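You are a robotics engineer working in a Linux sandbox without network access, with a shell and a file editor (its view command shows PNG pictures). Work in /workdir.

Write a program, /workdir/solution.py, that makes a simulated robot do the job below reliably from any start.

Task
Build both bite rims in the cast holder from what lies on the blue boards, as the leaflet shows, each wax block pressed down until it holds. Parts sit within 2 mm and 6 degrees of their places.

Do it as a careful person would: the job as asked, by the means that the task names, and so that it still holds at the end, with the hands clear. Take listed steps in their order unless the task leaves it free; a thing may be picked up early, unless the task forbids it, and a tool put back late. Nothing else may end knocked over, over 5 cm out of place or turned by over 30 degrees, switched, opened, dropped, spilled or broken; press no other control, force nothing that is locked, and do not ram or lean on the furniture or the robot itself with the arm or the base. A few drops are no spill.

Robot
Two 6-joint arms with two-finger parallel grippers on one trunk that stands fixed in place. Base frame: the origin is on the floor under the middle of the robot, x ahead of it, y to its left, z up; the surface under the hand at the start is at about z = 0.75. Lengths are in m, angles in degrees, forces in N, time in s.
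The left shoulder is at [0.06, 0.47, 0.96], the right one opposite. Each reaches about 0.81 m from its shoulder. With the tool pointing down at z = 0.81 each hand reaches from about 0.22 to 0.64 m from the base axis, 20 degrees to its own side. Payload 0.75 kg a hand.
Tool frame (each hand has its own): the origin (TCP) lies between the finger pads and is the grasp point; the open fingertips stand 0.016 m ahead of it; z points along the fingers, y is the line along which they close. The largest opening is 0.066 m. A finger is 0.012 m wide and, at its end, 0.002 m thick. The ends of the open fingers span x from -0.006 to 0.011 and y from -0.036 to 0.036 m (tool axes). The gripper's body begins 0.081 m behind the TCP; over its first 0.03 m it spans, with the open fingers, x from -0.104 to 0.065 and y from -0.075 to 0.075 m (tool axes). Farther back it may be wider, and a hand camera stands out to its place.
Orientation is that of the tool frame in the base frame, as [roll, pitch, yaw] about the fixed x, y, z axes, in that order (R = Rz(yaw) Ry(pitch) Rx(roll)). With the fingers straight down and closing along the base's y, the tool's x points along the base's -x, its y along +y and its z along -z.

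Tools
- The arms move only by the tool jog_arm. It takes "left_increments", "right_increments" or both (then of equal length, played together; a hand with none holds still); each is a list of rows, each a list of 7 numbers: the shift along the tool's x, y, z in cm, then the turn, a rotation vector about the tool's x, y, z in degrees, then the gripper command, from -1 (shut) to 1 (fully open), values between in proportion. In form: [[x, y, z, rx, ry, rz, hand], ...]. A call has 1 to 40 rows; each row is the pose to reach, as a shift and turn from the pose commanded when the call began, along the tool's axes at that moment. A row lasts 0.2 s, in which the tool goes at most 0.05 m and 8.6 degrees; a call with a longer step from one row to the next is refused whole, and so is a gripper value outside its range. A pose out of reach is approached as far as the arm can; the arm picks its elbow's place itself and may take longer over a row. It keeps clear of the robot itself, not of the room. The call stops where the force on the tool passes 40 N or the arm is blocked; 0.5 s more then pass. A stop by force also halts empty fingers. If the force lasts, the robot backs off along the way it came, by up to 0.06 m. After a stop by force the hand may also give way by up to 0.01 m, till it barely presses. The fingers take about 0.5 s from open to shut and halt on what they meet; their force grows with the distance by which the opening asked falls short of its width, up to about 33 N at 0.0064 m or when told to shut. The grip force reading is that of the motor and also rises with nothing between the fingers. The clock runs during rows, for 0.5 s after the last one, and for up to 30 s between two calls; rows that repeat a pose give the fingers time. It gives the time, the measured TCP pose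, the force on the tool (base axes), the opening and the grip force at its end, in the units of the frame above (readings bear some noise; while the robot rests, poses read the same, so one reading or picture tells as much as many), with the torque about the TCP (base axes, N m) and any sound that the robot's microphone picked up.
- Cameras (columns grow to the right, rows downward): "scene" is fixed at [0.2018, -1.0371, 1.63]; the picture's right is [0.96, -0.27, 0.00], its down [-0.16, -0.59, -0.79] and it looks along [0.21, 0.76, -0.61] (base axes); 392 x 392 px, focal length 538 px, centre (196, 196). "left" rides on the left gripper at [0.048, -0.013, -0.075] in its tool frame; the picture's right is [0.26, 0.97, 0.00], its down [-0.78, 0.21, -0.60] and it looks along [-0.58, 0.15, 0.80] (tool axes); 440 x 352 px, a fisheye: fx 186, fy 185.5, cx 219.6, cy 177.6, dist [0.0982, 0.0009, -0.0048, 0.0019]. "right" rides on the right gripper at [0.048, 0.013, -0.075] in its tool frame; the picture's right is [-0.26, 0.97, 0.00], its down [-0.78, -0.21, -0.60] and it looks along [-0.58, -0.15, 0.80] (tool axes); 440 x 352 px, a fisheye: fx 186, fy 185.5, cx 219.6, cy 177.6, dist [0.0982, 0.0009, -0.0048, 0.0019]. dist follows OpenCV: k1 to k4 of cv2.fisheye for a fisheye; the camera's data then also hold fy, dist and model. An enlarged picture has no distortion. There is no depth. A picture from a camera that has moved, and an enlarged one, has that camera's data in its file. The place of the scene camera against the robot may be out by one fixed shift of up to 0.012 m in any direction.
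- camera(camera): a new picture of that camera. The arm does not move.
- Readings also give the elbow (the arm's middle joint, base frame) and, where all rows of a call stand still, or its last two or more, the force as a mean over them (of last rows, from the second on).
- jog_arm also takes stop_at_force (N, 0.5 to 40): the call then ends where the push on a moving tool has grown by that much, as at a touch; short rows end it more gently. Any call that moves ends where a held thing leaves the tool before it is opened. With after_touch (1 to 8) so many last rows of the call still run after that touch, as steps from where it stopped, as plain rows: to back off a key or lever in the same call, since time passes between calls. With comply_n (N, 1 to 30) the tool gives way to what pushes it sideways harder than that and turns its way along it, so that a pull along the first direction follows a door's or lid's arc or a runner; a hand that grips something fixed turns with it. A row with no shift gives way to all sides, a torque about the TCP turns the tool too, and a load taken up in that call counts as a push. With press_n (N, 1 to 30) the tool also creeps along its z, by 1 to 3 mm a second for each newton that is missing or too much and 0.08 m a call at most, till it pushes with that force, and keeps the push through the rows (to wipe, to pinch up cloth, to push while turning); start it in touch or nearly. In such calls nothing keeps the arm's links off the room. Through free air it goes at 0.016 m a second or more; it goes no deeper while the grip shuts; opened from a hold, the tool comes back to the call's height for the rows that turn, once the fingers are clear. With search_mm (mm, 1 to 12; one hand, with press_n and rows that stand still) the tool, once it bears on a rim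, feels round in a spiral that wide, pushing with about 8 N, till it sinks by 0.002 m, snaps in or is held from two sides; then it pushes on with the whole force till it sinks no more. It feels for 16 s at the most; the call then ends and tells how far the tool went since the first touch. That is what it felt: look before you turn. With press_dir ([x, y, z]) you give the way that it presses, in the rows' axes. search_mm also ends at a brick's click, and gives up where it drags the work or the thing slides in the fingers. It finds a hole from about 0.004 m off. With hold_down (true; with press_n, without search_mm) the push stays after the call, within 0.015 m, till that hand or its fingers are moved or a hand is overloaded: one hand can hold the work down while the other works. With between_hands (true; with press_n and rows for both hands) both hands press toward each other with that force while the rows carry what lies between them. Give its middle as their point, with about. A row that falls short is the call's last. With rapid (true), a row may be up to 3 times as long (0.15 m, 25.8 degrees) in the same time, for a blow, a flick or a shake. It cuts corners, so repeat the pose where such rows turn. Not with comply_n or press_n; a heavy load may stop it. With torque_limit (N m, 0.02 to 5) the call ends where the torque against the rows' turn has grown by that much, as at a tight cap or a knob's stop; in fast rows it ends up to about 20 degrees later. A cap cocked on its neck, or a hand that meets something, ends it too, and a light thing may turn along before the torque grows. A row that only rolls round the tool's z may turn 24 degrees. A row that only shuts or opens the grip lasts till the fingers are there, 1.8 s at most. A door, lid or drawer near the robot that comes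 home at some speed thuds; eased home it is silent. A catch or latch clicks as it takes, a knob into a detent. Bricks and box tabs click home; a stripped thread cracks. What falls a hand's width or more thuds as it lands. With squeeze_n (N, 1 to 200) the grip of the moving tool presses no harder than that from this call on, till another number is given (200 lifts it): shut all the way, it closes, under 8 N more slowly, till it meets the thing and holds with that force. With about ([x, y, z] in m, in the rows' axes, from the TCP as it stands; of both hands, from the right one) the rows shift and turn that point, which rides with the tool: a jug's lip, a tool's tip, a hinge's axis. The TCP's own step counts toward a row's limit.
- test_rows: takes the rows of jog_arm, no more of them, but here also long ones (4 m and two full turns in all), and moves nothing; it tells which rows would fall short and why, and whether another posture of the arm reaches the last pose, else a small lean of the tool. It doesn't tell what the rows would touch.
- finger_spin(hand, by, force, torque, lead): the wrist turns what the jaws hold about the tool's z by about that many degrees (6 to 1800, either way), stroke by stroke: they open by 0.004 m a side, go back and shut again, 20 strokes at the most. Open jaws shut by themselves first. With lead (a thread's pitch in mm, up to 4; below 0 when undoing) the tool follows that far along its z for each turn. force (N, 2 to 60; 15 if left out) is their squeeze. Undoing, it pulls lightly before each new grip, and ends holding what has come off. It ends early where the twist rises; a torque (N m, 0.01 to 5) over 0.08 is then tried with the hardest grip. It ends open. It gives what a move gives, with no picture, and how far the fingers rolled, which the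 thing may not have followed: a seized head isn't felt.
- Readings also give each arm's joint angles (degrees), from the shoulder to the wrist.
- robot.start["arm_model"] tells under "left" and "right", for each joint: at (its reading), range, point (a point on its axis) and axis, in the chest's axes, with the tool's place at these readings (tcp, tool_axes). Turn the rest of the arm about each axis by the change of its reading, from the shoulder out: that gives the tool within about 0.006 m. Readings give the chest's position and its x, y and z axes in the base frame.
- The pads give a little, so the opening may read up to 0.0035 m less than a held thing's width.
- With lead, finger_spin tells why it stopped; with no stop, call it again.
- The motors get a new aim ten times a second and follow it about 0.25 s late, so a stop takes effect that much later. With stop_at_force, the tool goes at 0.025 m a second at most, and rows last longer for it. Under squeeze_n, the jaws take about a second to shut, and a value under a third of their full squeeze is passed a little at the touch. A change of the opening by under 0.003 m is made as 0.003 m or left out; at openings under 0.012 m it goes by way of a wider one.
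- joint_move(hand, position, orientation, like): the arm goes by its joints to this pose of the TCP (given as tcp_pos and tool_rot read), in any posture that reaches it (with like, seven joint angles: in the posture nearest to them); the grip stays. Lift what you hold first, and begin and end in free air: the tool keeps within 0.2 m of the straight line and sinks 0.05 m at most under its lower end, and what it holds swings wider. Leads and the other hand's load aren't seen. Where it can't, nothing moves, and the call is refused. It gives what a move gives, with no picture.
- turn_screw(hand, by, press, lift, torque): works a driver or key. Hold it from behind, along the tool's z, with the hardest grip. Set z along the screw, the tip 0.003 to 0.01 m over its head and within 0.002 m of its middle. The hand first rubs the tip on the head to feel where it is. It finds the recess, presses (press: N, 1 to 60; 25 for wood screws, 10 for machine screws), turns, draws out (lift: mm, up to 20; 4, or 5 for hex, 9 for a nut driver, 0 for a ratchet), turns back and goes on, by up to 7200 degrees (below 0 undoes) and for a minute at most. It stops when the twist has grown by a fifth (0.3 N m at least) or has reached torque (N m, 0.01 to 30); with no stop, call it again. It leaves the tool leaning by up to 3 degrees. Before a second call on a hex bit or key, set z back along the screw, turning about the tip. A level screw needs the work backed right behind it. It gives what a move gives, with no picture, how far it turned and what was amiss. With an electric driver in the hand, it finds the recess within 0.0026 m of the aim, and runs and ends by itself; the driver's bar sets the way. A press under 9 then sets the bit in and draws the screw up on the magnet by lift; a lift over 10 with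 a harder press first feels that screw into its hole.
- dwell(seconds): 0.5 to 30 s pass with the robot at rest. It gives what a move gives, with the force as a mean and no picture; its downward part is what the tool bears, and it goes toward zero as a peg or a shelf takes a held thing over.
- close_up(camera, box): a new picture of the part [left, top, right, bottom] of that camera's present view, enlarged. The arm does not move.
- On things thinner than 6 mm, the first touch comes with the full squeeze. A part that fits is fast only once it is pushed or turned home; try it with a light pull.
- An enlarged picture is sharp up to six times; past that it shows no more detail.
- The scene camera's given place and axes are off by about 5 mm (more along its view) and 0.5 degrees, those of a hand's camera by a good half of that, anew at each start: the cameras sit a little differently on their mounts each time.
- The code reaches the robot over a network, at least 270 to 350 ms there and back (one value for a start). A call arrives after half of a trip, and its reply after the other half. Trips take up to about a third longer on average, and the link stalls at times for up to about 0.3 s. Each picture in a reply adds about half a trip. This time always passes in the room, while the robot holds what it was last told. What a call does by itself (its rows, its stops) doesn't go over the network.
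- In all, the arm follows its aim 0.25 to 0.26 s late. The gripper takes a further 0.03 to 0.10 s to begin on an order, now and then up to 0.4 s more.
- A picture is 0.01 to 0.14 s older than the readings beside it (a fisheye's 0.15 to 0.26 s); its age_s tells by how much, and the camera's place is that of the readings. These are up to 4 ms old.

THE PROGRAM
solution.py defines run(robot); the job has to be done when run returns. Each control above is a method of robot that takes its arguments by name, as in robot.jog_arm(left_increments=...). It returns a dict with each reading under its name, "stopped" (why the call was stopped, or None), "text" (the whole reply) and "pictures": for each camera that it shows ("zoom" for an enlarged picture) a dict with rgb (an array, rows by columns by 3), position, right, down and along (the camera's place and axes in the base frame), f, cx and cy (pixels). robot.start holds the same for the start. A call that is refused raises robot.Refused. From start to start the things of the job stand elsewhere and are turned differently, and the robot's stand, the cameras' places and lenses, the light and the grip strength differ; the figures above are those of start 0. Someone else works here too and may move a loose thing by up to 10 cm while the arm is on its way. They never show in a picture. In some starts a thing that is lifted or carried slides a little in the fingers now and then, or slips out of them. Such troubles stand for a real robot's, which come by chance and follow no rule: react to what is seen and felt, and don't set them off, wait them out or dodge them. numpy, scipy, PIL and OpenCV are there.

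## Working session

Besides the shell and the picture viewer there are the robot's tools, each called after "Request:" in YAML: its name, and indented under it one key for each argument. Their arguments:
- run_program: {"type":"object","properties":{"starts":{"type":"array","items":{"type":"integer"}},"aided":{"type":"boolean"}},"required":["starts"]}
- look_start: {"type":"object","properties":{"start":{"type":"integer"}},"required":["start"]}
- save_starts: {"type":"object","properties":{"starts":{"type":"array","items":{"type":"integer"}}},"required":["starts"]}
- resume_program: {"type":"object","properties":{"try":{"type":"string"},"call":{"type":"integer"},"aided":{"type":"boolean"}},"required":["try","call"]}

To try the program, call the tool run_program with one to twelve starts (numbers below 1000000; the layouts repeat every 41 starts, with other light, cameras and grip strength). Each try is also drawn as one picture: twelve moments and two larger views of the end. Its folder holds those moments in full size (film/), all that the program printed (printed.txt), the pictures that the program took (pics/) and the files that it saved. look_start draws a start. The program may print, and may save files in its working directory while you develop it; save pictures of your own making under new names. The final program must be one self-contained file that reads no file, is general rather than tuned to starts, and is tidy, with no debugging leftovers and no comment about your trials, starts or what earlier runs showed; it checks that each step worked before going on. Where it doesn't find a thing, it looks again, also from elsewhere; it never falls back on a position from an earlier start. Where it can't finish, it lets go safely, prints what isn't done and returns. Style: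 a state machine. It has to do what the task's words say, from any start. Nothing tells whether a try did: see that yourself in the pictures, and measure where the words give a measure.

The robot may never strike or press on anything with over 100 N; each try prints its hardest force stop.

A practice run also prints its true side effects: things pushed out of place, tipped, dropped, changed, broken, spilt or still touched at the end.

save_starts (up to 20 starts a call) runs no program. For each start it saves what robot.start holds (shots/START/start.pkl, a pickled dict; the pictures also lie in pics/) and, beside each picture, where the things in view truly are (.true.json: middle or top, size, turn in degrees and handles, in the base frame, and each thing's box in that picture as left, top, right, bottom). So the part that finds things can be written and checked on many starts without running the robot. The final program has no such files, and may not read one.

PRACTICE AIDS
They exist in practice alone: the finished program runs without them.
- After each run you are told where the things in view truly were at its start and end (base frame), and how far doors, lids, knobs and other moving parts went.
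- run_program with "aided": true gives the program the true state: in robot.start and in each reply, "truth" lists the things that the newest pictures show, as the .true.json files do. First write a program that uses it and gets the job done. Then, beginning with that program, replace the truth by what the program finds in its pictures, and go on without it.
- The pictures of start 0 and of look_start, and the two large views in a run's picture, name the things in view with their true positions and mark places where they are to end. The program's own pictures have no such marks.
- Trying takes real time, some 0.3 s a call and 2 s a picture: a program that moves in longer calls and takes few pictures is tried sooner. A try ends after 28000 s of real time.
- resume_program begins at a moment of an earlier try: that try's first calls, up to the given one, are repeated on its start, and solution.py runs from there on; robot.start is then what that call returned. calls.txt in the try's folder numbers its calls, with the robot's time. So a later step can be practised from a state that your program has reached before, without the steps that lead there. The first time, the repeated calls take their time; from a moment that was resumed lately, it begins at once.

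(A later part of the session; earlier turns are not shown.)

View /workdir/view/a.png

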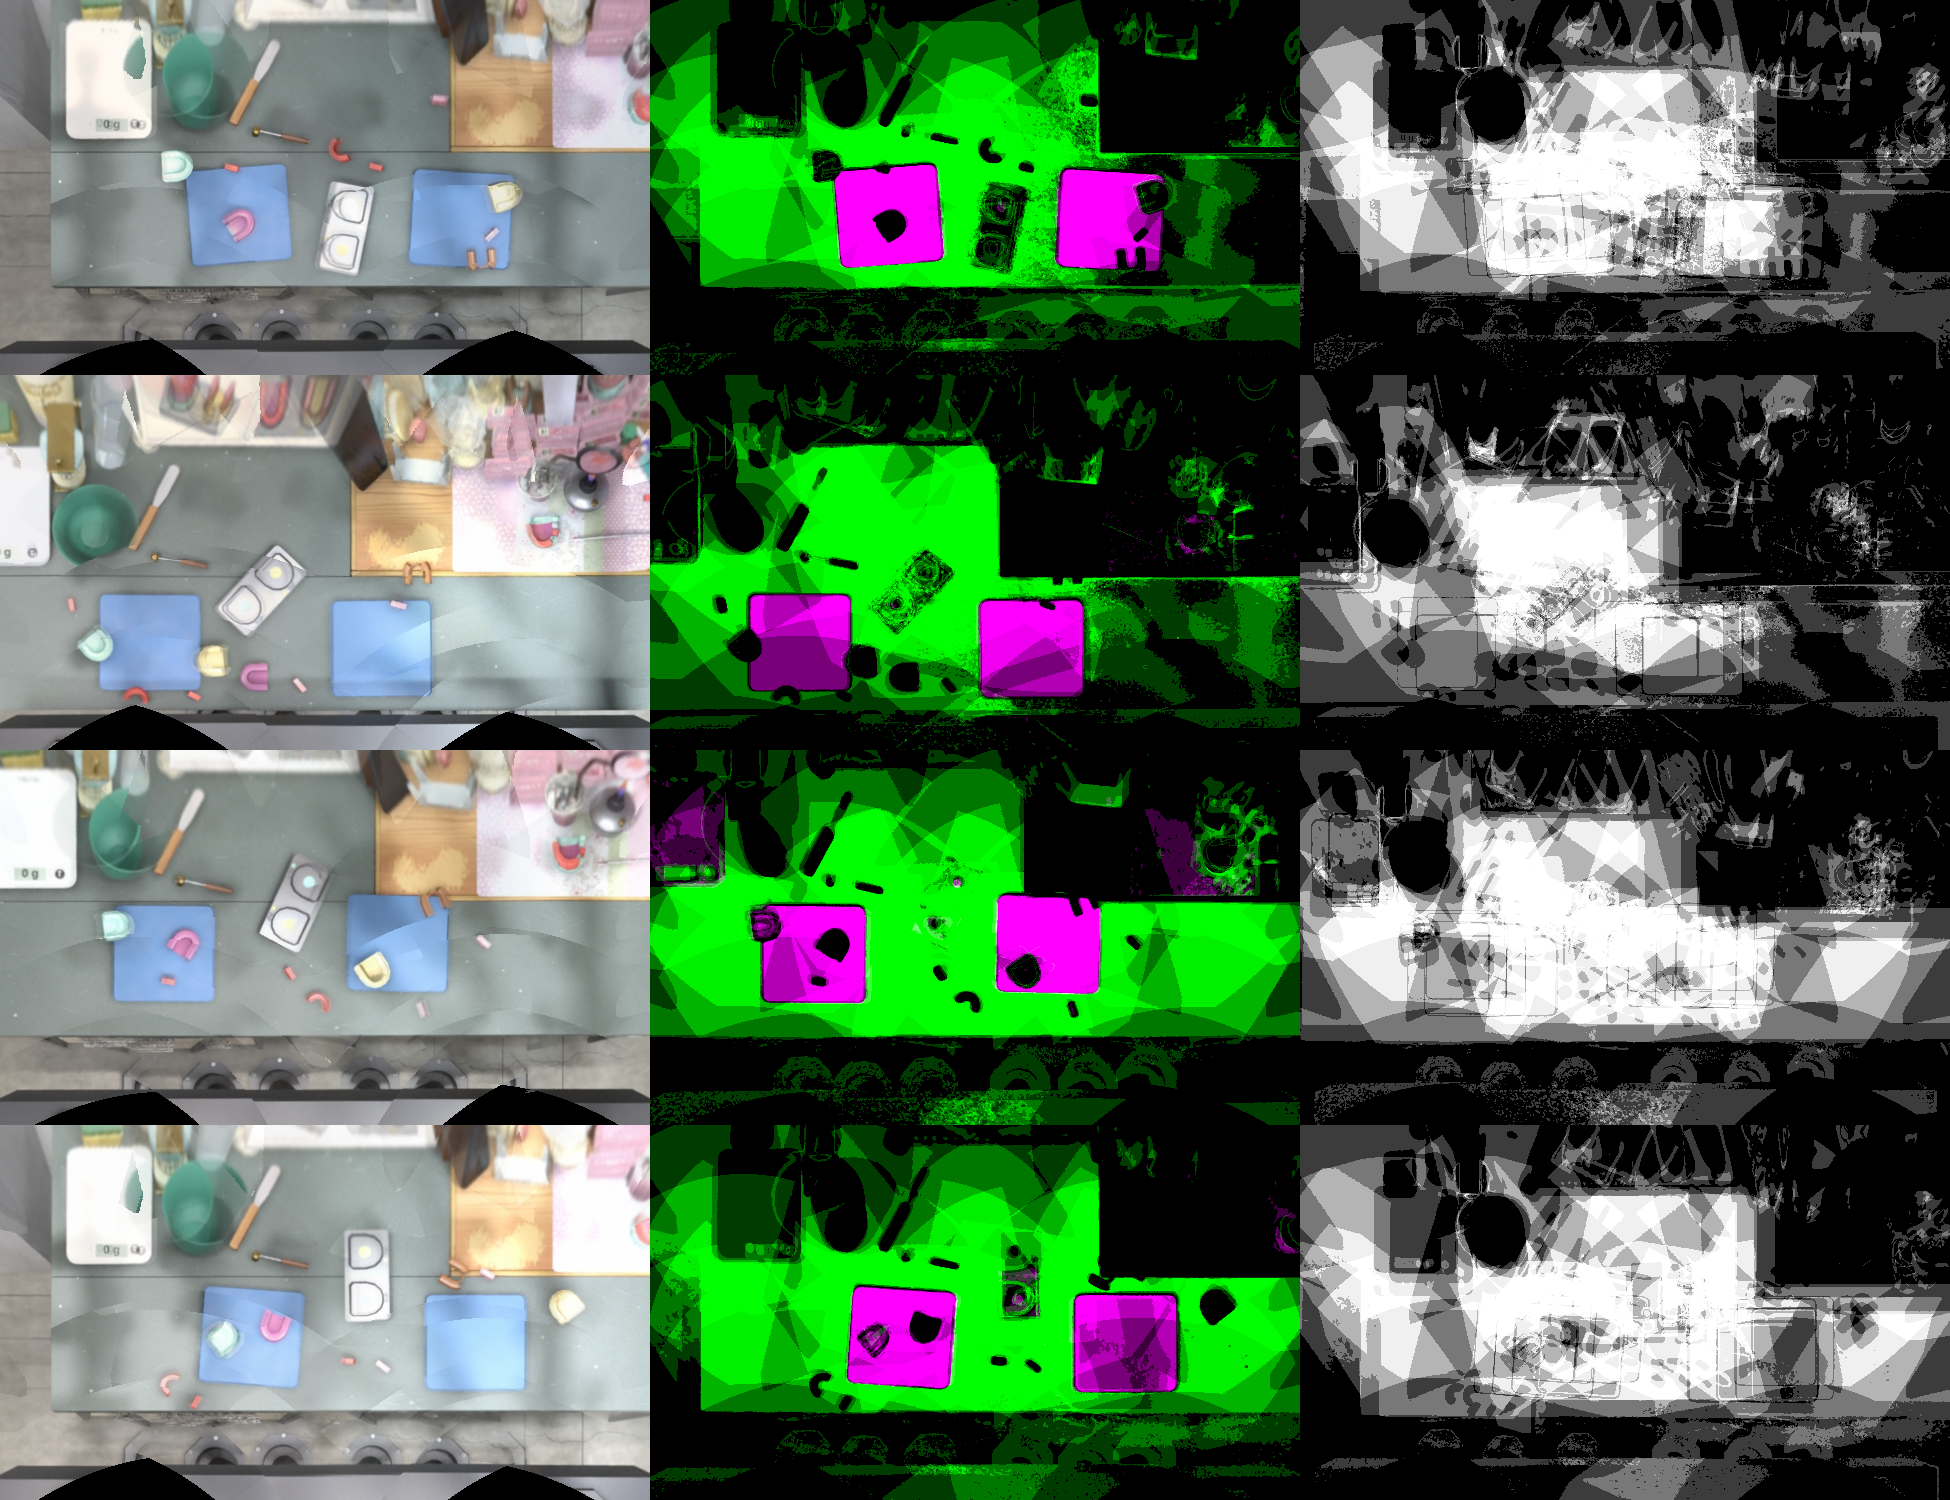

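```bash
cd /workdir && ls && wc -l src/* dev/*.py && cat src/0_head.py src/a_geometry.py src/b_mesh.py
```

```text
__pycache__
dev
pics
runs
shots
solution.py
src
start0
view
    7 src/0_head.py
   73 src/a_geometry.py
   87 src/b_mesh.py
  102 src/c_parts.py
   63 src/d_picture.py
  145 src/e_fit.py
  240 src/f_arm.py
   87 src/g_find.py
    6 dev/camerr.py
   19 dev/camerr2.py
    7 dev/colour0.py
   19 dev/exp2.py
   17 dev/exp3.py
   42 dev/exp4.py
   28 dev/exp5.py
   16 dev/exp6.py
   20 dev/exp7.py
   16 dev/exp8.py
   29 dev/fake.py
   34 dev/fitfingers.py
   25 dev/fitholder.py
   32 dev/fitj.py
   51 dev/fitmodel.py
   22 dev/hook.py
   22 dev/kin0.py
   22 dev/label.py
   90 dev/lib0.py
   73 dev/models_p.py
   10 dev/mont.py
   21 dev/plot.py
   17 dev/reach.py
   14 dev/t.py
   16 dev/t2.py
   16 dev/tile.py
    8 dev/truth.py
   48 dev/vis.py
 1544 total
import functools
import itertools
import math
from dataclasses import dataclass, field

import cv2
import numpy as np
# ------------------------------------------------------------------ geometry

MM = 1e-3
UP = np.array([0.0, 0.0, 1.0])


def rot(axis, degrees):
    """Rotation about x (0), y (1) or z (2)."""
    c, s = math.cos(math.radians(degrees)), math.sin(math.radians(degrees))
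    return np.array(([[1, 0, 0], [0, c, -s], [0, s, c]],
                     [[c, 0, s], [0, 1, 0], [-s, 0, c]],
                     [[c, -s, 0], [s, c, 0], [0, 0, 1]])[axis], float)


def pose(position=(0, 0, 0), rotation=None):
    T = np.eye(4)
    T[:3, 3] = position
    if rotation is not None:
        T[:3, :3] = rotation
    return T


def inv(T):
    return pose(-T[:3, :3].T @ T[:3, 3], T[:3, :3].T)


def apply(T, points):
    return np.asarray(points) @ T[:3, :3].T + T[:3, 3]


def twist(T):
    """Shift and rotation vector (radians) of a pose."""
    return np.r_[T[:3, 3], cv2.Rodrigues(np.ascontiguousarray(T[:3, :3]))[0].ravel()]


def untwist(v):
    return pose(v[:3], cv2.Rodrigues(np.array(v[3:6], float))[0])


def shifted(T, shift):
    return pose(T[:3, 3] + shift, T[:3, :3])


def unit(v):
    return v / np.maximum(np.linalg.norm(v, axis=-1, keepdims=True), 1e-12)


def yaw_of(T):
    return math.degrees(math.atan2(T[1, 0] - T[0, 1], T[0, 0] + T[1, 1]))


def tilt_of(T):
    return math.degrees(math.acos(np.clip(T[2, 2], -1, 1)))


def angle_of(T):
    return math.degrees(math.acos(np.clip((np.trace(T[:3, :3]) - 1) / 2, -1, 1)))


def spread(shift_mm, turn_degrees):
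    """Standard deviations of a pose, as a twist."""
    return np.r_[np.ones(3) * shift_mm * MM, np.radians(np.ones(3) * turn_degrees)]


def within(shift_mm, turn_degrees):
    """The covariance of a pose with these standard deviations."""
    return np.diag(spread(shift_mm, turn_degrees) ** 2)


def gap_between(A, B, point):
    """How far a point moves (mm) and how its frame turns (degrees) from pose A to pose B, in the room's axes."""
    return np.r_[(apply(B, point) - apply(A, point)) / MM, np.degrees(twist(B @ inv(A))[3:])]

# ------------------------------------------------------------------ meshes

class Shape:
    """Triangles that can hide things, and points on the edges that a camera can see."""

    SPACING = 2 * MM
    MARGINS = np.array([0, 2, 5])

    def __init__(self):
        self.triangles = np.zeros((0, 3, 3))
        self.ends = np.zeros((0, 2, 3))
        self.sides = np.zeros((0, 2, 3))
        self.sharp = np.zeros(0, bool)
        self.paint = np.zeros(0, "U8")

    def loft(self, sections, paint, crease=35, ring=False, smooth=False):
        """Adds the solid through these sections (mm). A smooth one has creases only at its ends."""
        sections = np.asarray(sections, float) * MM
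        n, k = sections.shape[:2]
        quads = [(i * k + j, i * k + (j + 1) % k, (i + 1) % n * k + (j + 1) % k, (i + 1) % n * k + j)
                 for i in range(n if ring else n - 1) for j in range(k)]
        for j in range(0 if ring else (k - 1) // 2):
            cap = (j, k - 1 - j, k - 2 - j, j + 1)
            quads += [cap, tuple((n - 1) * k + c for c in cap[::-1])]
        faces = np.array([t for a, b, c, d in quads for t in ((a, b, c), (a, c, d)) if len(set(t)) == 3])
        points = sections.reshape(-1, 3)
        if np.linalg.det(points[faces]).sum() < 0:
            faces = faces[:, ::-1]
        corners = points[faces]
        normals = unit(np.cross(corners[:, 1] - corners[:, 0], corners[:, 2] - corners[:, 0]))
        self.triangles = np.r_[self.triangles, corners]
        if paint:
            owner = {(f[i], f[(i + 1) % 3]): m for m, f in enumerate(faces) for i in range(3)}
            drawn = sorted({tuple(sorted((q[i - 1], q[i]))) for q in quads for i in range(4) if q[i - 1] != q[i]})
            edges = np.array([(a, b, owner[a, b], owner[b, a]) for a, b in drawn])
            sides = normals[edges[:, 2:]]
            sharp = (sides[:, 0] * sides[:, 1]).sum(1) < math.cos(math.radians(crease))
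            if smooth:
                sharp &= edges[:, 0] // k == edges[:, 1] // k
            self.add_edges(points[edges[:, :2]], sides, sharp, paint)
        return self

    def disc(self, x, y, z, radius, paint):
        """Adds a painted dot (mm); its rim counts as an outline seen from above."""
        a = np.linspace(0, 2 * np.pi, 25)
        rim = np.c_[x + radius * np.cos(a), y + radius * np.sin(a), z + 0 * a] * MM
        self.add_edges(np.stack([rim[:-1], rim[1:]], 1), np.tile([UP, -UP], (24, 1, 1)), np.zeros(24, bool), paint)
        return self

    def add_edges(self, ends, sides, sharp, paint):
        self.ends, self.sides = np.r_[self.ends, ends], np.r_[self.sides, sides]
        self.sharp, self.paint = np.r_[self.sharp, sharp], np.r_[self.paint, [paint] * len(sharp)]

    def done(self):
        run = self.ends[:, 1] - self.ends[:, 0]
        length = np.linalg.norm(run, axis=1)
        count = np.ceil(length / self.SPACING).astype(int)
        self.edge = np.repeat(np.arange(len(count)), count)
        self.share = np.concatenate([(np.arange(c) + 0.5) / c for c in count])
        self.points = self.ends[self.edge, 0] + run[self.edge] * self.share[:, None]
        self.steps = (run / count[:, None])[self.edge]
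        self.corners = np.unique(self.triangles.reshape(-1, 3).round(6), axis=0)
        self.low, self.high = self.corners.min(0), self.corners.max(0)
        self.middle = (self.low + self.high) / 2
        return self

    def relief(self):
        """The shape's height over a millimetre grid: as it is, and widened by each of the margins."""
        origin = self.low[:2] - 8 * MM
        columns, rows = np.round((self.high - self.low)[:2] / MM).astype(int) + 17
        cells = origin + np.dstack(np.meshgrid(np.arange(columns), np.arange(rows))) * MM
        heights = np.full((rows, columns), -1, np.float32)
        for a, b, c in self.triangles:
            if np.cross(b - a, c - a)[2] > 1e-9:
                u, v = np.moveaxis((cells - a[:2]) @ np.linalg.inv([(b - a)[:2], (c - a)[:2]]), -1, 0)
                z = np.where((u >= 0) & (v >= 0) & (u + v <= 1), a[2] + u * (b - a)[2] + v * (c - a)[2], -1)
                heights = np.maximum(heights, z.astype(np.float32))
        discs = [cv2.getStructuringElement(cv2.MORPH_ELLIPSE, (2 * margin + 1,) * 2) for margin in self.MARGINS]
        return origin, np.dstack([cv2.dilate(heights, disc) for disc in discs])

    def touches(self, points):
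        """For each set of points in the shape's frame, and each margin: whether any point comes that near."""
        origin, heights = self.relief
        cell = np.clip(np.round((points[..., :2] - origin) / MM).astype(int), 0, np.array(heights.shape[1::-1]) - 1)
        return (points[..., 2:] < heights[cell[..., 1], cell[..., 0]] + 0.5 * MM * self.MARGINS).any(-2)
```

```bash
cd /workdir && cat src/c_parts.py src/d_picture.py
```

```text
# ------------------------------------------------------------------ the things of the job
# Sizes are in mm. In each thing's own frame z is up from its underside and the arch's front lies toward -y.

LEG, ARCH_DEPTH, ARCH_ORIGIN, LEG_END = 19.7, 20.9, 0.5, 26.1
POCKET, POCKET_FLOOR, PLATE_LIFT, PLATE_HEIGHT = 45, 12, 15.4, 9.6
WHOLE_ARCH = np.linspace(0, 180, 19)


def mirrored(half):
    half = np.array(half, float)
    return np.r_[half, half[::-1] * [-1, 1]]


def level(outline, z):
    return np.c_[outline, np.full(len(outline), z)]


def inset(outline, by):
    run = unit(np.roll(outline, -1, 0) - outline)
    out = np.c_[run[:, 1], -run[:, 0]] * np.sign(cv2.contourArea(outline.astype(np.float32), True))
    before = np.roll(out, 1, 0)
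    return outline - by * (out + before) / (1 + (out * before).sum(1, keepdims=True))


def on_arch(angle):
    """A point of the arch's centre line and the outward direction there."""
    c, s = math.cos(math.radians(angle)), math.sin(math.radians(angle))
    return np.array([LEG * c, ARCH_ORIGIN - ARCH_DEPTH * s]), unit(np.array([ARCH_DEPTH * c, -LEG * s]))


def swept(profile, angles, legs=True):
    """Sections of a profile (outward, up) along the arch, and along the legs that join it."""
    stations = [on_arch(angle) for angle in angles]
    if legs and angles[0] == 0:
        stations.insert(0, (np.array([LEG, LEG_END]), stations[0][1]))
    if legs and angles[-1] == 180:
        stations.append((np.array([-LEG, LEG_END]), stations[-1][1]))
    return np.array([[(*(centre + out * r), z) for r, z in profile] for centre, out in stations])


def holder_shape():
    turn = np.radians(np.linspace(0, 90, 5))
    corner = np.c_[79.6 + 7.7 * np.cos(turn), 34.7 + 7.7 * np.sin(turn)]
    plate = mirrored(np.r_[corner[::-1], corner * [1, -1]])
    shape = Shape().loft([level(plate, 0), level(plate, POCKET_FLOOR - 0.2)], "metal", crease=40)
    wall = mirrored([(26.7, 33), (33, 26.7), (33, 0.6), (28.6, -15.8), (18.3, -27.2), (6.9, -31.8)])
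    for x, paint in ((-POCKET, "mint"), (POCKET, "yellow")):
        rim = wall + [x, 0]
        shape.loft([level(rim, 11.8), level(rim, 16), level(inset(rim, 2.6), 16), level(inset(rim, 2.9), 11.8)],
                   "black", crease=180, ring=True)
        shape.disc(x, 3.1, 11.8, 11, paint).disc(x - 16, -36.9, 11.8, 3.8, paint)
    return shape.done()


def cast_shape(paint, teeth):
    base = mirrored([(25, 29), (29, 25), (29, 0.8), (25, -14), (16, -24), (6.1, -28)])
    shape = Shape().loft([level(inset(base, 0.6), 0), level(base, 0.6), level(base, 13)], paint, crease=50)
    shape.loft(swept(mirrored([(7.6, 12.8), (3.8, 21.5), (2.4, 22.8)]), WHOLE_ARCH), paint, smooth=True)
    if teeth:
        shape.loft(swept(mirrored([(3.5, 20), (4, 28), (1.5, 32)]), np.linspace(43, 137, 7)), None)
    return shape.done()


def baseplate_shape(paint, palate):
    outside = mirrored([(8.3, 0), (6.6, PLATE_HEIGHT - 1), (5.6, PLATE_HEIGHT)])
    channel = np.r_[outside, mirrored([(6.5, 0), (4.7, PLATE_HEIGHT - 2)])[::-1]]
    shape = Shape()
    if palate:
        edge = swept([(-7.4, 0)], WHOLE_ARCH[::3])[:, 0, :2]
        shape.loft(swept(channel, WHOLE_ARCH), paint, smooth=True).loft([level(edge, 0.6), level(edge, 1.5)], paint)
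    else:
        shape.loft(swept(channel, np.linspace(0, 44, 5)), paint, smooth=True)
        shape.loft(swept(channel, np.linspace(136, 180, 5)), paint, smooth=True)
        shape.loft(swept([(-7, 0), (-5, 6), (-7.9, 6), (-9.8, 0)], np.linspace(44, 136, 9)), paint, smooth=True)
    return shape.done()


def curved_shape():
    profile = mirrored([(4.6, 0), (5, 0.4), (5, 11.4), (4.4, 12)])
    return Shape().loft(swept(profile, WHOLE_ARCH, legs=False), "red", smooth=True).done()


def bar_shape(paint, length):
    outline = mirrored([(5, length / 2), (5, -length / 2)])
    return Shape().loft([level(outline, 0), level(outline, 11.2), level(inset(outline, 0.8), 12)], paint, 40).done()


@functools.lru_cache(maxsize=None)
def fingers_shape(opening):
    """Both fingers in the tool's frame, this many mm apart."""
    shape, turn = Shape(), np.radians(np.arange(0, 360, 30))
    for side in (1, -1):
        tip = [(-1.5, 0.2, 16.3), (8.2, 0.2, 16.3), (8.2, 1.5, 16.3), (-1.5, 1.5, 16.3)]
        root = [(-27.7, 7.3, -58), (23.7, 7.3, -58), (23.7, 32.1, -58), (-27.7, 22, -58)]
        knuckle = [np.c_[22.3 + 5.6 * np.sin(turn), y + 0 * turn, -49.5 + 5.6 * np.cos(turn)] for y in (7.3, 25.1)]
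        for sections, paint in (([tip, root], "black"), (knuckle, None)):
            shape.loft((np.array(sections) + [0, opening / 2, 0]) * [1, side, 1], paint, crease=180)
    return shape.done()


HOLDER = holder_shape()
# ------------------------------------------------------------------ pictures

# Each paint's hue (degrees), its least and greatest saturation, and how far it may stray from those.
PAINTS = {"red": (1, 0.48, 0.8, 0.09), "pink": (350, 0.24, 0.48, 0.08), "magenta": (323, 0.24, 0.65, 0.1),
          "brown": (22, 0.4, 0.75, 0.07), "yellow": (44, 0.24, 0.58, 0.07), "mint": (154, 0.24, 0.4, 0.08),
          "blue": (213, 0.38, 0.6, 0.1), "bench": (150, 0.04, 0.08, 0.07), "metal": (220, 0, 0.04, 0.1),
          "black": (0, 0, 0, 0.45)}


def ramp(value, start, end):
    return np.clip((value - start) / (end - start), 0, 1)


def likeness(colours, paint):
    """How well colours suit a paint, from 0 to 1. Overexposure bleaches a paint and shifts its hue."""
    hue, least, greatest, stray = PAINTS[paint]
    hsv = cv2.cvtColor(np.float32(colours / 255).reshape(-1, 1, 3), cv2.COLOR_RGB2HSV).reshape(colours.shape)
    chroma, value = hsv[..., 1] * np.exp(1j * np.radians(hsv[..., 0] - hue)), hsv[..., 2]
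    glare = ramp(value, 0.88, 1)
    off = abs(chroma - np.clip(chroma.real, least * (1 - 0.75 * glare), greatest))
    lit = {"black": ramp(value, 0.42, 0.25), "metal": ramp(value, 0.2, 0.4),
           "bench": ramp(value, 0.1, 0.18) * (1 - glare)}.get(paint, ramp(value, 0.08, 0.2))
    return lit / (1 + (off / stray) ** 4)


def white_balance(shot):
    """Gains that make the fingers in a hand's picture as black as they are."""
    colours = shot["rgb"][130:300].reshape(-1, 3) + 1.0
    dark = colours[abs(colours.mean(1) - 45) < 25]
    return np.array([1.03, 1, 0.99]) / np.median(dark / dark[:, 1:2], axis=0)


class Picture:
    """A camera picture, plain or fisheye, with its colours balanced by `gain`, taken from the pose `T`."""

    def __init__(self, shot, gain=1.0, T=None):
        rgb = shot["rgb"].astype(np.float32)
        rgb *= 1 + (gain - 1) * ramp(rgb.max(2, keepdims=True), 255, 220)
        self.rgb = cv2.GaussianBlur(rgb, (0, 0), 0.7)
        self.f, self.centre = shot["f"], np.array([shot["cx"], shot["cy"]]) - 0.5
        self.focal = np.array([shot["f"], shot.get("fy", shot["f"])])
        self.dist = shot.get("dist") if shot.get("model") == "fisheye" else None
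        self.T = T

    def project(self, points):
        """Pixels of points given in the camera's frame."""
        side, depth = points[..., :2], points[..., 2:]
        if self.dist is None:
            return self.centre + self.focal * side / np.maximum(depth, 1e-4)
        angle = np.arctan2(np.linalg.norm(side, axis=-1, keepdims=True), depth)
        return self.centre + self.focal * unit(side) * angle * np.polyval([*self.dist[::-1], 1], angle ** 2)

    def shows(self, points, border=3):
        pixels = self.project(points)
        inside = ((pixels > border) & (pixels < np.array(self.rgb.shape[1::-1]) - 1 - border)).all(-1)
        return inside & (unit(points)[..., 2] > 0.47)

    def sample(self, grid):
        """Colours at a grid of points."""
        return cv2.remap(self.rgb, self.project(grid).astype(np.float32), None, cv2.INTER_LINEAR,
                         borderMode=cv2.BORDER_REPLICATE)
```

```bash
cd /workdir && cat src/e_fit.py src/g_find.py
```

```text
# ------------------------------------------------------------------ fitting shapes to edges

@dataclass(eq=False)
class Body:
    """A shape and its pose in the camera's frame. A fixed one only hides others."""
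    shape: Shape
    T: np.ndarray
    fixed: bool = False
    score: float = 0.0
    seen: float = 0.0
    doubt: np.ndarray = None


@dataclass
class Link:
    """Expects `body` at `offset` in the frame of `anchor` (None: the camera), with the covariance `doubt`."""
    anchor: Body
    body: Body
    offset: np.ndarray
    doubt: np.ndarray


def hidden(points, triangles, margin=0.5 * MM):
    """Which points (camera frame) lie behind one of the triangles."""
    a, b, c = triangles.astype(np.float32).transpose(1, 0, 2)
    normal = np.cross(b - a, c - a)
    reach = (normal * a).sum(1)
    front = reach < 0
    a, b, c, normal, reach = a[front], b[front], c[front], normal[front], reach[front]
    near = (points - margin * unit(points)).astype(np.float32)
    behind = near @ normal.T < reach
    for p, q in ((a, b), (b, c), (c, a)):
        behind &= near @ np.cross(p, q).T <= 0
    return behind.any(1)


class Outline:
    """The visible edge points of a body, each with the line across the edge along which to search."""

    def __init__(self, body, triangles, pictures):
        shape, T = body.shape, body.T
        facing = np.einsum("nij,nj->ni", shape.sides, inv(T)[:3, 3] - shape.ends[:, 0]) > 0
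        contour = facing[:, 0] != facing[:, 1]
        index = np.flatnonzero((contour | (shape.sharp & facing.all(1)))[shape.edge])
        points = apply(T, shape.points[index])
        across = np.cross(unit(points), shape.steps[index] @ T[:3, :3].T)
        length = np.linalg.norm(across, axis=1)
        across = unit(across) * np.where(facing[shape.edge[index], 0], 1, -1)[:, None]
        source = np.full(len(index), -1)
        for n, picture in sorted(enumerate(pictures), key=lambda item: item[1].f):
            source[picture.shows(points)] = n
        keep = (source >= 0) & (length > 0.2 * MM)
        keep[keep] = ~hidden(points[keep] + 0.15 * MM * across[keep], triangles)
        self.body, self.index, self.source = body, index[keep], source[keep]
        self.points, self.across, self.length = points[keep], across[keep], length[keep]
        self.contour, self.paint = contour[shape.edge[self.index]], shape.paint[shape.edge[self.index]]

    def scan(self, pictures, reach):
        """Rates every place on the search lines as the edge: a step in colour, with the body's paint inside."""
        self.pixel = np.linalg.norm(self.points, axis=1) / np.array([p.f for p in pictures])[self.source]
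        step = np.maximum(0.7 * self.pixel, reach / 24)
        half = min(int(reach / step.min()), 24) + 5
        self.offsets = step[:, None] * np.arange(-half, half + 1)
        lines = self.points[:, None] + self.offsets[..., None] * self.across[:, None]
        colours = np.zeros(lines.shape, np.float32)
        for n, picture in enumerate(pictures):
            if (self.source == n).any():
                colours[self.source == n] = picture.sample(lines[self.source == n])
        own = np.zeros(self.offsets.shape, np.float32)
        for paint in set(self.paint):
            own[self.paint == paint] = likeness(colours[self.paint == paint], paint)
        light = np.log(colours + 20)
        change = np.roll(light, -1, 1) - np.roll(light, 1, 1)
        grey = change.mean(2, keepdims=True)
        slope = np.sqrt(grey[..., 0] ** 2 + 3 * ((change - grey) ** 2).sum(2))
        before, after = np.roll(slope, 1, 1), np.roll(slope, -1, 1)
        peak = (slope >= before) & (slope > after)
        self.offsets += peak * step[:, None] * 0.5 * (after - before) / np.maximum(2 * slope - before - after, 1e-6)
        inside = np.maximum(np.roll(own, 2, 1), np.roll(own, 3, 1))
        outside = np.minimum(np.roll(own, -2, 1), np.roll(own, -3, 1))
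        fits = inside * np.where(self.contour[:, None], 1 - 0.75 * outside, 0.6 * outside)
        self.rating = peak * slope ** 2 / (slope ** 2 + 0.12 ** 2) * (0.02 + fits)
        self.rating[:, :3] = self.rating[:, -3:] = 0

    def misses(self, width):
        """How far each point is from its likeliest edge now, how sure that edge is, and its variance."""
        now = apply(self.body.T, self.body.shape.points[self.index])
        gap = self.offsets - ((now - self.points) * self.across).sum(1, keepdims=True)
        odds = self.rating * np.exp(-0.5 * (gap / np.hypot(width, 0.6 * self.pixel[:, None])) ** 2)
        total = odds.sum(1) + 1e-9
        miss = (odds * gap).sum(1) / total
        variance = (odds * (gap - miss[:, None]) ** 2).sum(1) / total
        return miss, total / (total + 0.15), variance + (0.15 * MM) ** 2 + (0.4 * self.pixel) ** 2 + (width / 4) ** 2

    def equations(self, width):
        miss, sure, variance = self.misses(width)
        across = self.across @ self.body.T[:3, :3]
        slopes = np.c_[across, np.cross(self.body.shape.points[self.index], across)]
        return slopes, miss, sure / variance * self.length / (6 * MM)


def adjoint(T):
    R, (x, y, z) = T[:3, :3], T[:3, 3]
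    return np.block([[R, np.array([[0, -z, y], [z, 0, -x], [-y, x, 0]]) @ R], [np.zeros((3, 3)), R]])


def fit(pictures, bodies, links, widths=(2, 1, 0.5, 0.3)):
    """Moves the free bodies until their edges lie on those in the pictures, searching ever nearer (mm)."""
    free = [body for body in bodies if not body.fixed]
    slot = {body: slice(6 * n, 6 * n + 6) for n, body in enumerate(free)}
    for width in np.array(widths) * MM:
        triangles = np.concatenate([apply(body.T, body.shape.triangles) for body in bodies])
        outlines = [Outline(body, triangles, pictures) for body in free]
        outlines = [outline for outline in outlines if len(outline.index) > 3]
        for outline in outlines:
            outline.scan(pictures, 2.5 * width)
        for _ in range(4):
            H, g = np.diag(np.tile(spread(100, 90) ** -2, len(free))), np.zeros(6 * len(free))
            for outline in outlines:
                slopes, miss, weight = outline.equations(width)
                H[slot[outline.body], slot[outline.body]] += slopes.T * weight @ slopes
                g[slot[outline.body]] += slopes.T @ (weight * miss)
            for link in links:
                between = link.body.T if link.anchor is None else inv(link.anchor.T) @ link.body.T
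                slopes = np.zeros((6, len(g)))
                if link.body in slot:
                    slopes[:, slot[link.body]] = np.eye(6)
                if link.anchor in slot:
                    slopes[:, slot[link.anchor]] = -adjoint(inv(between))
                weighted = np.linalg.solve(link.doubt, slopes).T
                H += weighted @ slopes
                g -= weighted @ twist(inv(link.offset) @ between)
            change = np.linalg.solve(H, g)
            for body in free:
                body.T = body.T @ untwist(change[slot[body]])
    doubt = np.linalg.inv(H)
    for body in free:
        body.score, body.seen, body.doubt = 0.0, 0.0, doubt[slot[body], slot[body]]
    for outline in outlines:
        weight = outline.length * np.where(outline.contour, 1, 0.3)
        outline.body.seen = weight.sum()
        outline.body.score = float(weight @ outline.misses(0.3 * MM)[1] / weight.sum())
    return outlines



# ------------------------------------------------------------------ finding things

class PlanView:
    """A picture redrawn as seen from straight above, true to scale at the height of `centre`."""

    def __init__(self, picture, blinds, centre, half, pixel):
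        ticks = np.arange(-round(half / pixel), round(half / pixel) + 1) * pixel
        self.grid = centre + np.dstack([*np.meshgrid(ticks, ticks), np.zeros((len(ticks),) * 2)])
        points = apply(inv(picture.T), self.grid)
        self.pixel, self.rgb = pixel, picture.sample(points)
        covered = hidden(points[::2, ::2].reshape(-1, 3), apply(blinds.T, blinds.shape.triangles))
        covered = cv2.resize(covered.reshape(points[::2, ::2].shape[:2]).astype(np.uint8), points.shape[:2])
        self.valid = picture.shows(points) & ~cv2.dilate(covered, np.ones((7, 7))).astype(bool)

    def stamp(self, polygons, half):
        """A mask that holds these polygons, given about its middle."""
        half = round(half / self.pixel)
        mask = np.zeros((2 * half + 1,) * 2, np.uint8)
        for polygon in np.round((polygons[..., :2] / self.pixel + half) * 16).astype(np.int32):
            cv2.fillConvexPoly(mask, polygon, 255, cv2.LINE_8, 4)
        return mask.astype(np.float32) / 255

    def best_matches(self, evidence, templates):
        """For each template, its best rating and the place of that."""
        for template in templates:
            rating = cv2.filter2D(evidence * self.valid, -1, template, borderType=cv2.BORDER_CONSTANT)
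            place = np.unravel_index(rating.argmax(), rating.shape)
            yield rating[place], self.grid[place]


def guess_holder(picture, blinds, centre):
    """Likely poses of the holder, from the two dark rims of its pockets."""
    top = 15 * MM
    view = PlanView(picture, blinds, np.r_[centre[:2], TABLE + top], 0.22, 2 * MM)
    light = np.log(view.rgb.mean(2) + 20)
    dark = np.minimum(cv2.morphologyEx(light, cv2.MORPH_BLACKHAT, np.ones((6, 6))), 0.6)
    rims = HOLDER.triangles[(HOLDER.triangles[:, :, 2] > top).all(1)]
    yaws = np.arange(0, 360, 5)
    masks = [view.stamp(rims @ rot(2, yaw).T, 0.1) for yaw in yaws]
    templates = [cv2.GaussianBlur(mask, (0, 0), 0.8) - cv2.GaussianBlur(mask, (0, 0), 4) for mask in masks]
    matches = list(view.best_matches(dark, templates))
    ratings = np.array([rating for rating, _ in matches])
    best = ratings.argmax()
    opposite = np.where(abs((yaws - yaws[best]) % 360 - 180) < 20, ratings, -np.inf).argmax()
    return [pose(matches[n][1] - top * UP, rot(2, yaws[n])) for n in (best, opposite)]


def guess_part(shape, picture, blinds, centre, half):
    """Likely poses of a part, from the patches of its paint: a few turns for each patch."""
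    paint, width = shape.paint[0], (shape.high - shape.low)[:2].mean()
    view = PlanView(picture, blinds, centre, half, 2 * MM)
    evidence = likeness(view.rgb, paint) * view.valid
    patch = (cv2.GaussianBlur(evidence, (0, 0), 0.35 * width / view.pixel)
             - cv2.GaussianBlur(evidence, (0, 0), 0.7 * width / view.pixel))
    peaks = (patch == cv2.dilate(patch, np.ones((9, 9)))) & (patch > 0.04)
    for spot in view.grid[peaks][np.argsort(-patch[peaks])[:3]]:
        near = PlanView(picture, blinds, spot, 0.8 * width + 12 * MM, width / 36)
        sight = (spot - picture.T[:3, 3]) / (spot - picture.T[:3, 3])[2]
        yaws = np.arange(0, 360, 10)
        templates = []
        for yaw in yaws:
            corners = (shape.triangles - shape.middle) @ rot(2, yaw).T
            mask = near.stamp(corners - corners[..., 2:] * sight, width + 6 * MM)
            templates.append((1.6 * mask - 0.6 * cv2.dilate(mask, np.ones((7, 7)))) / mask.sum())
        matches = list(near.best_matches(likeness(near.rgb, paint), templates))
        ratings = np.array([rating for rating, _ in matches])
        tops = [n for n in np.argsort(-ratings) if ratings[n] >= max(ratings[n - 1], ratings[n - len(yaws) + 1])]
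        if ratings.max() > 0.25:
            yield [pose(matches[n][1], rot(2, yaws[n])) @ pose(-shape.middle)
                   for n in tops[:5] if ratings[n] > 0.85 * ratings.max()]


def coverage(picture, body, others):
    """How much of a body's outline is filled with its paint, less how much of that lies just outside it."""
    def mask(bodies):
        filled = np.zeros(picture.rgb.shape[:2], np.uint8)
        for corners in np.concatenate([apply(body.T, body.shape.triangles) for body in bodies]):
            cv2.fillConvexPoly(filled, np.clip(picture.project(corners), -999, 999).round().astype(np.int32), 1)
        return filled

    inside, free = mask([body]), mask(others) == 0
    band = np.ones((2 * round(2 * MM * picture.f / np.linalg.norm(body.T[:3, 3])) + 1,) * 2)
    ring = (cv2.dilate(inside, band) > cv2.dilate(inside, np.ones((3, 3)))) & free
    own = likeness(picture.rgb, body.shape.paint[0])
    inside = (inside > 0) & free
    return own[inside].sum() / (inside.sum() + 1), own[ring].sum() / (ring.sum() + 1)
```

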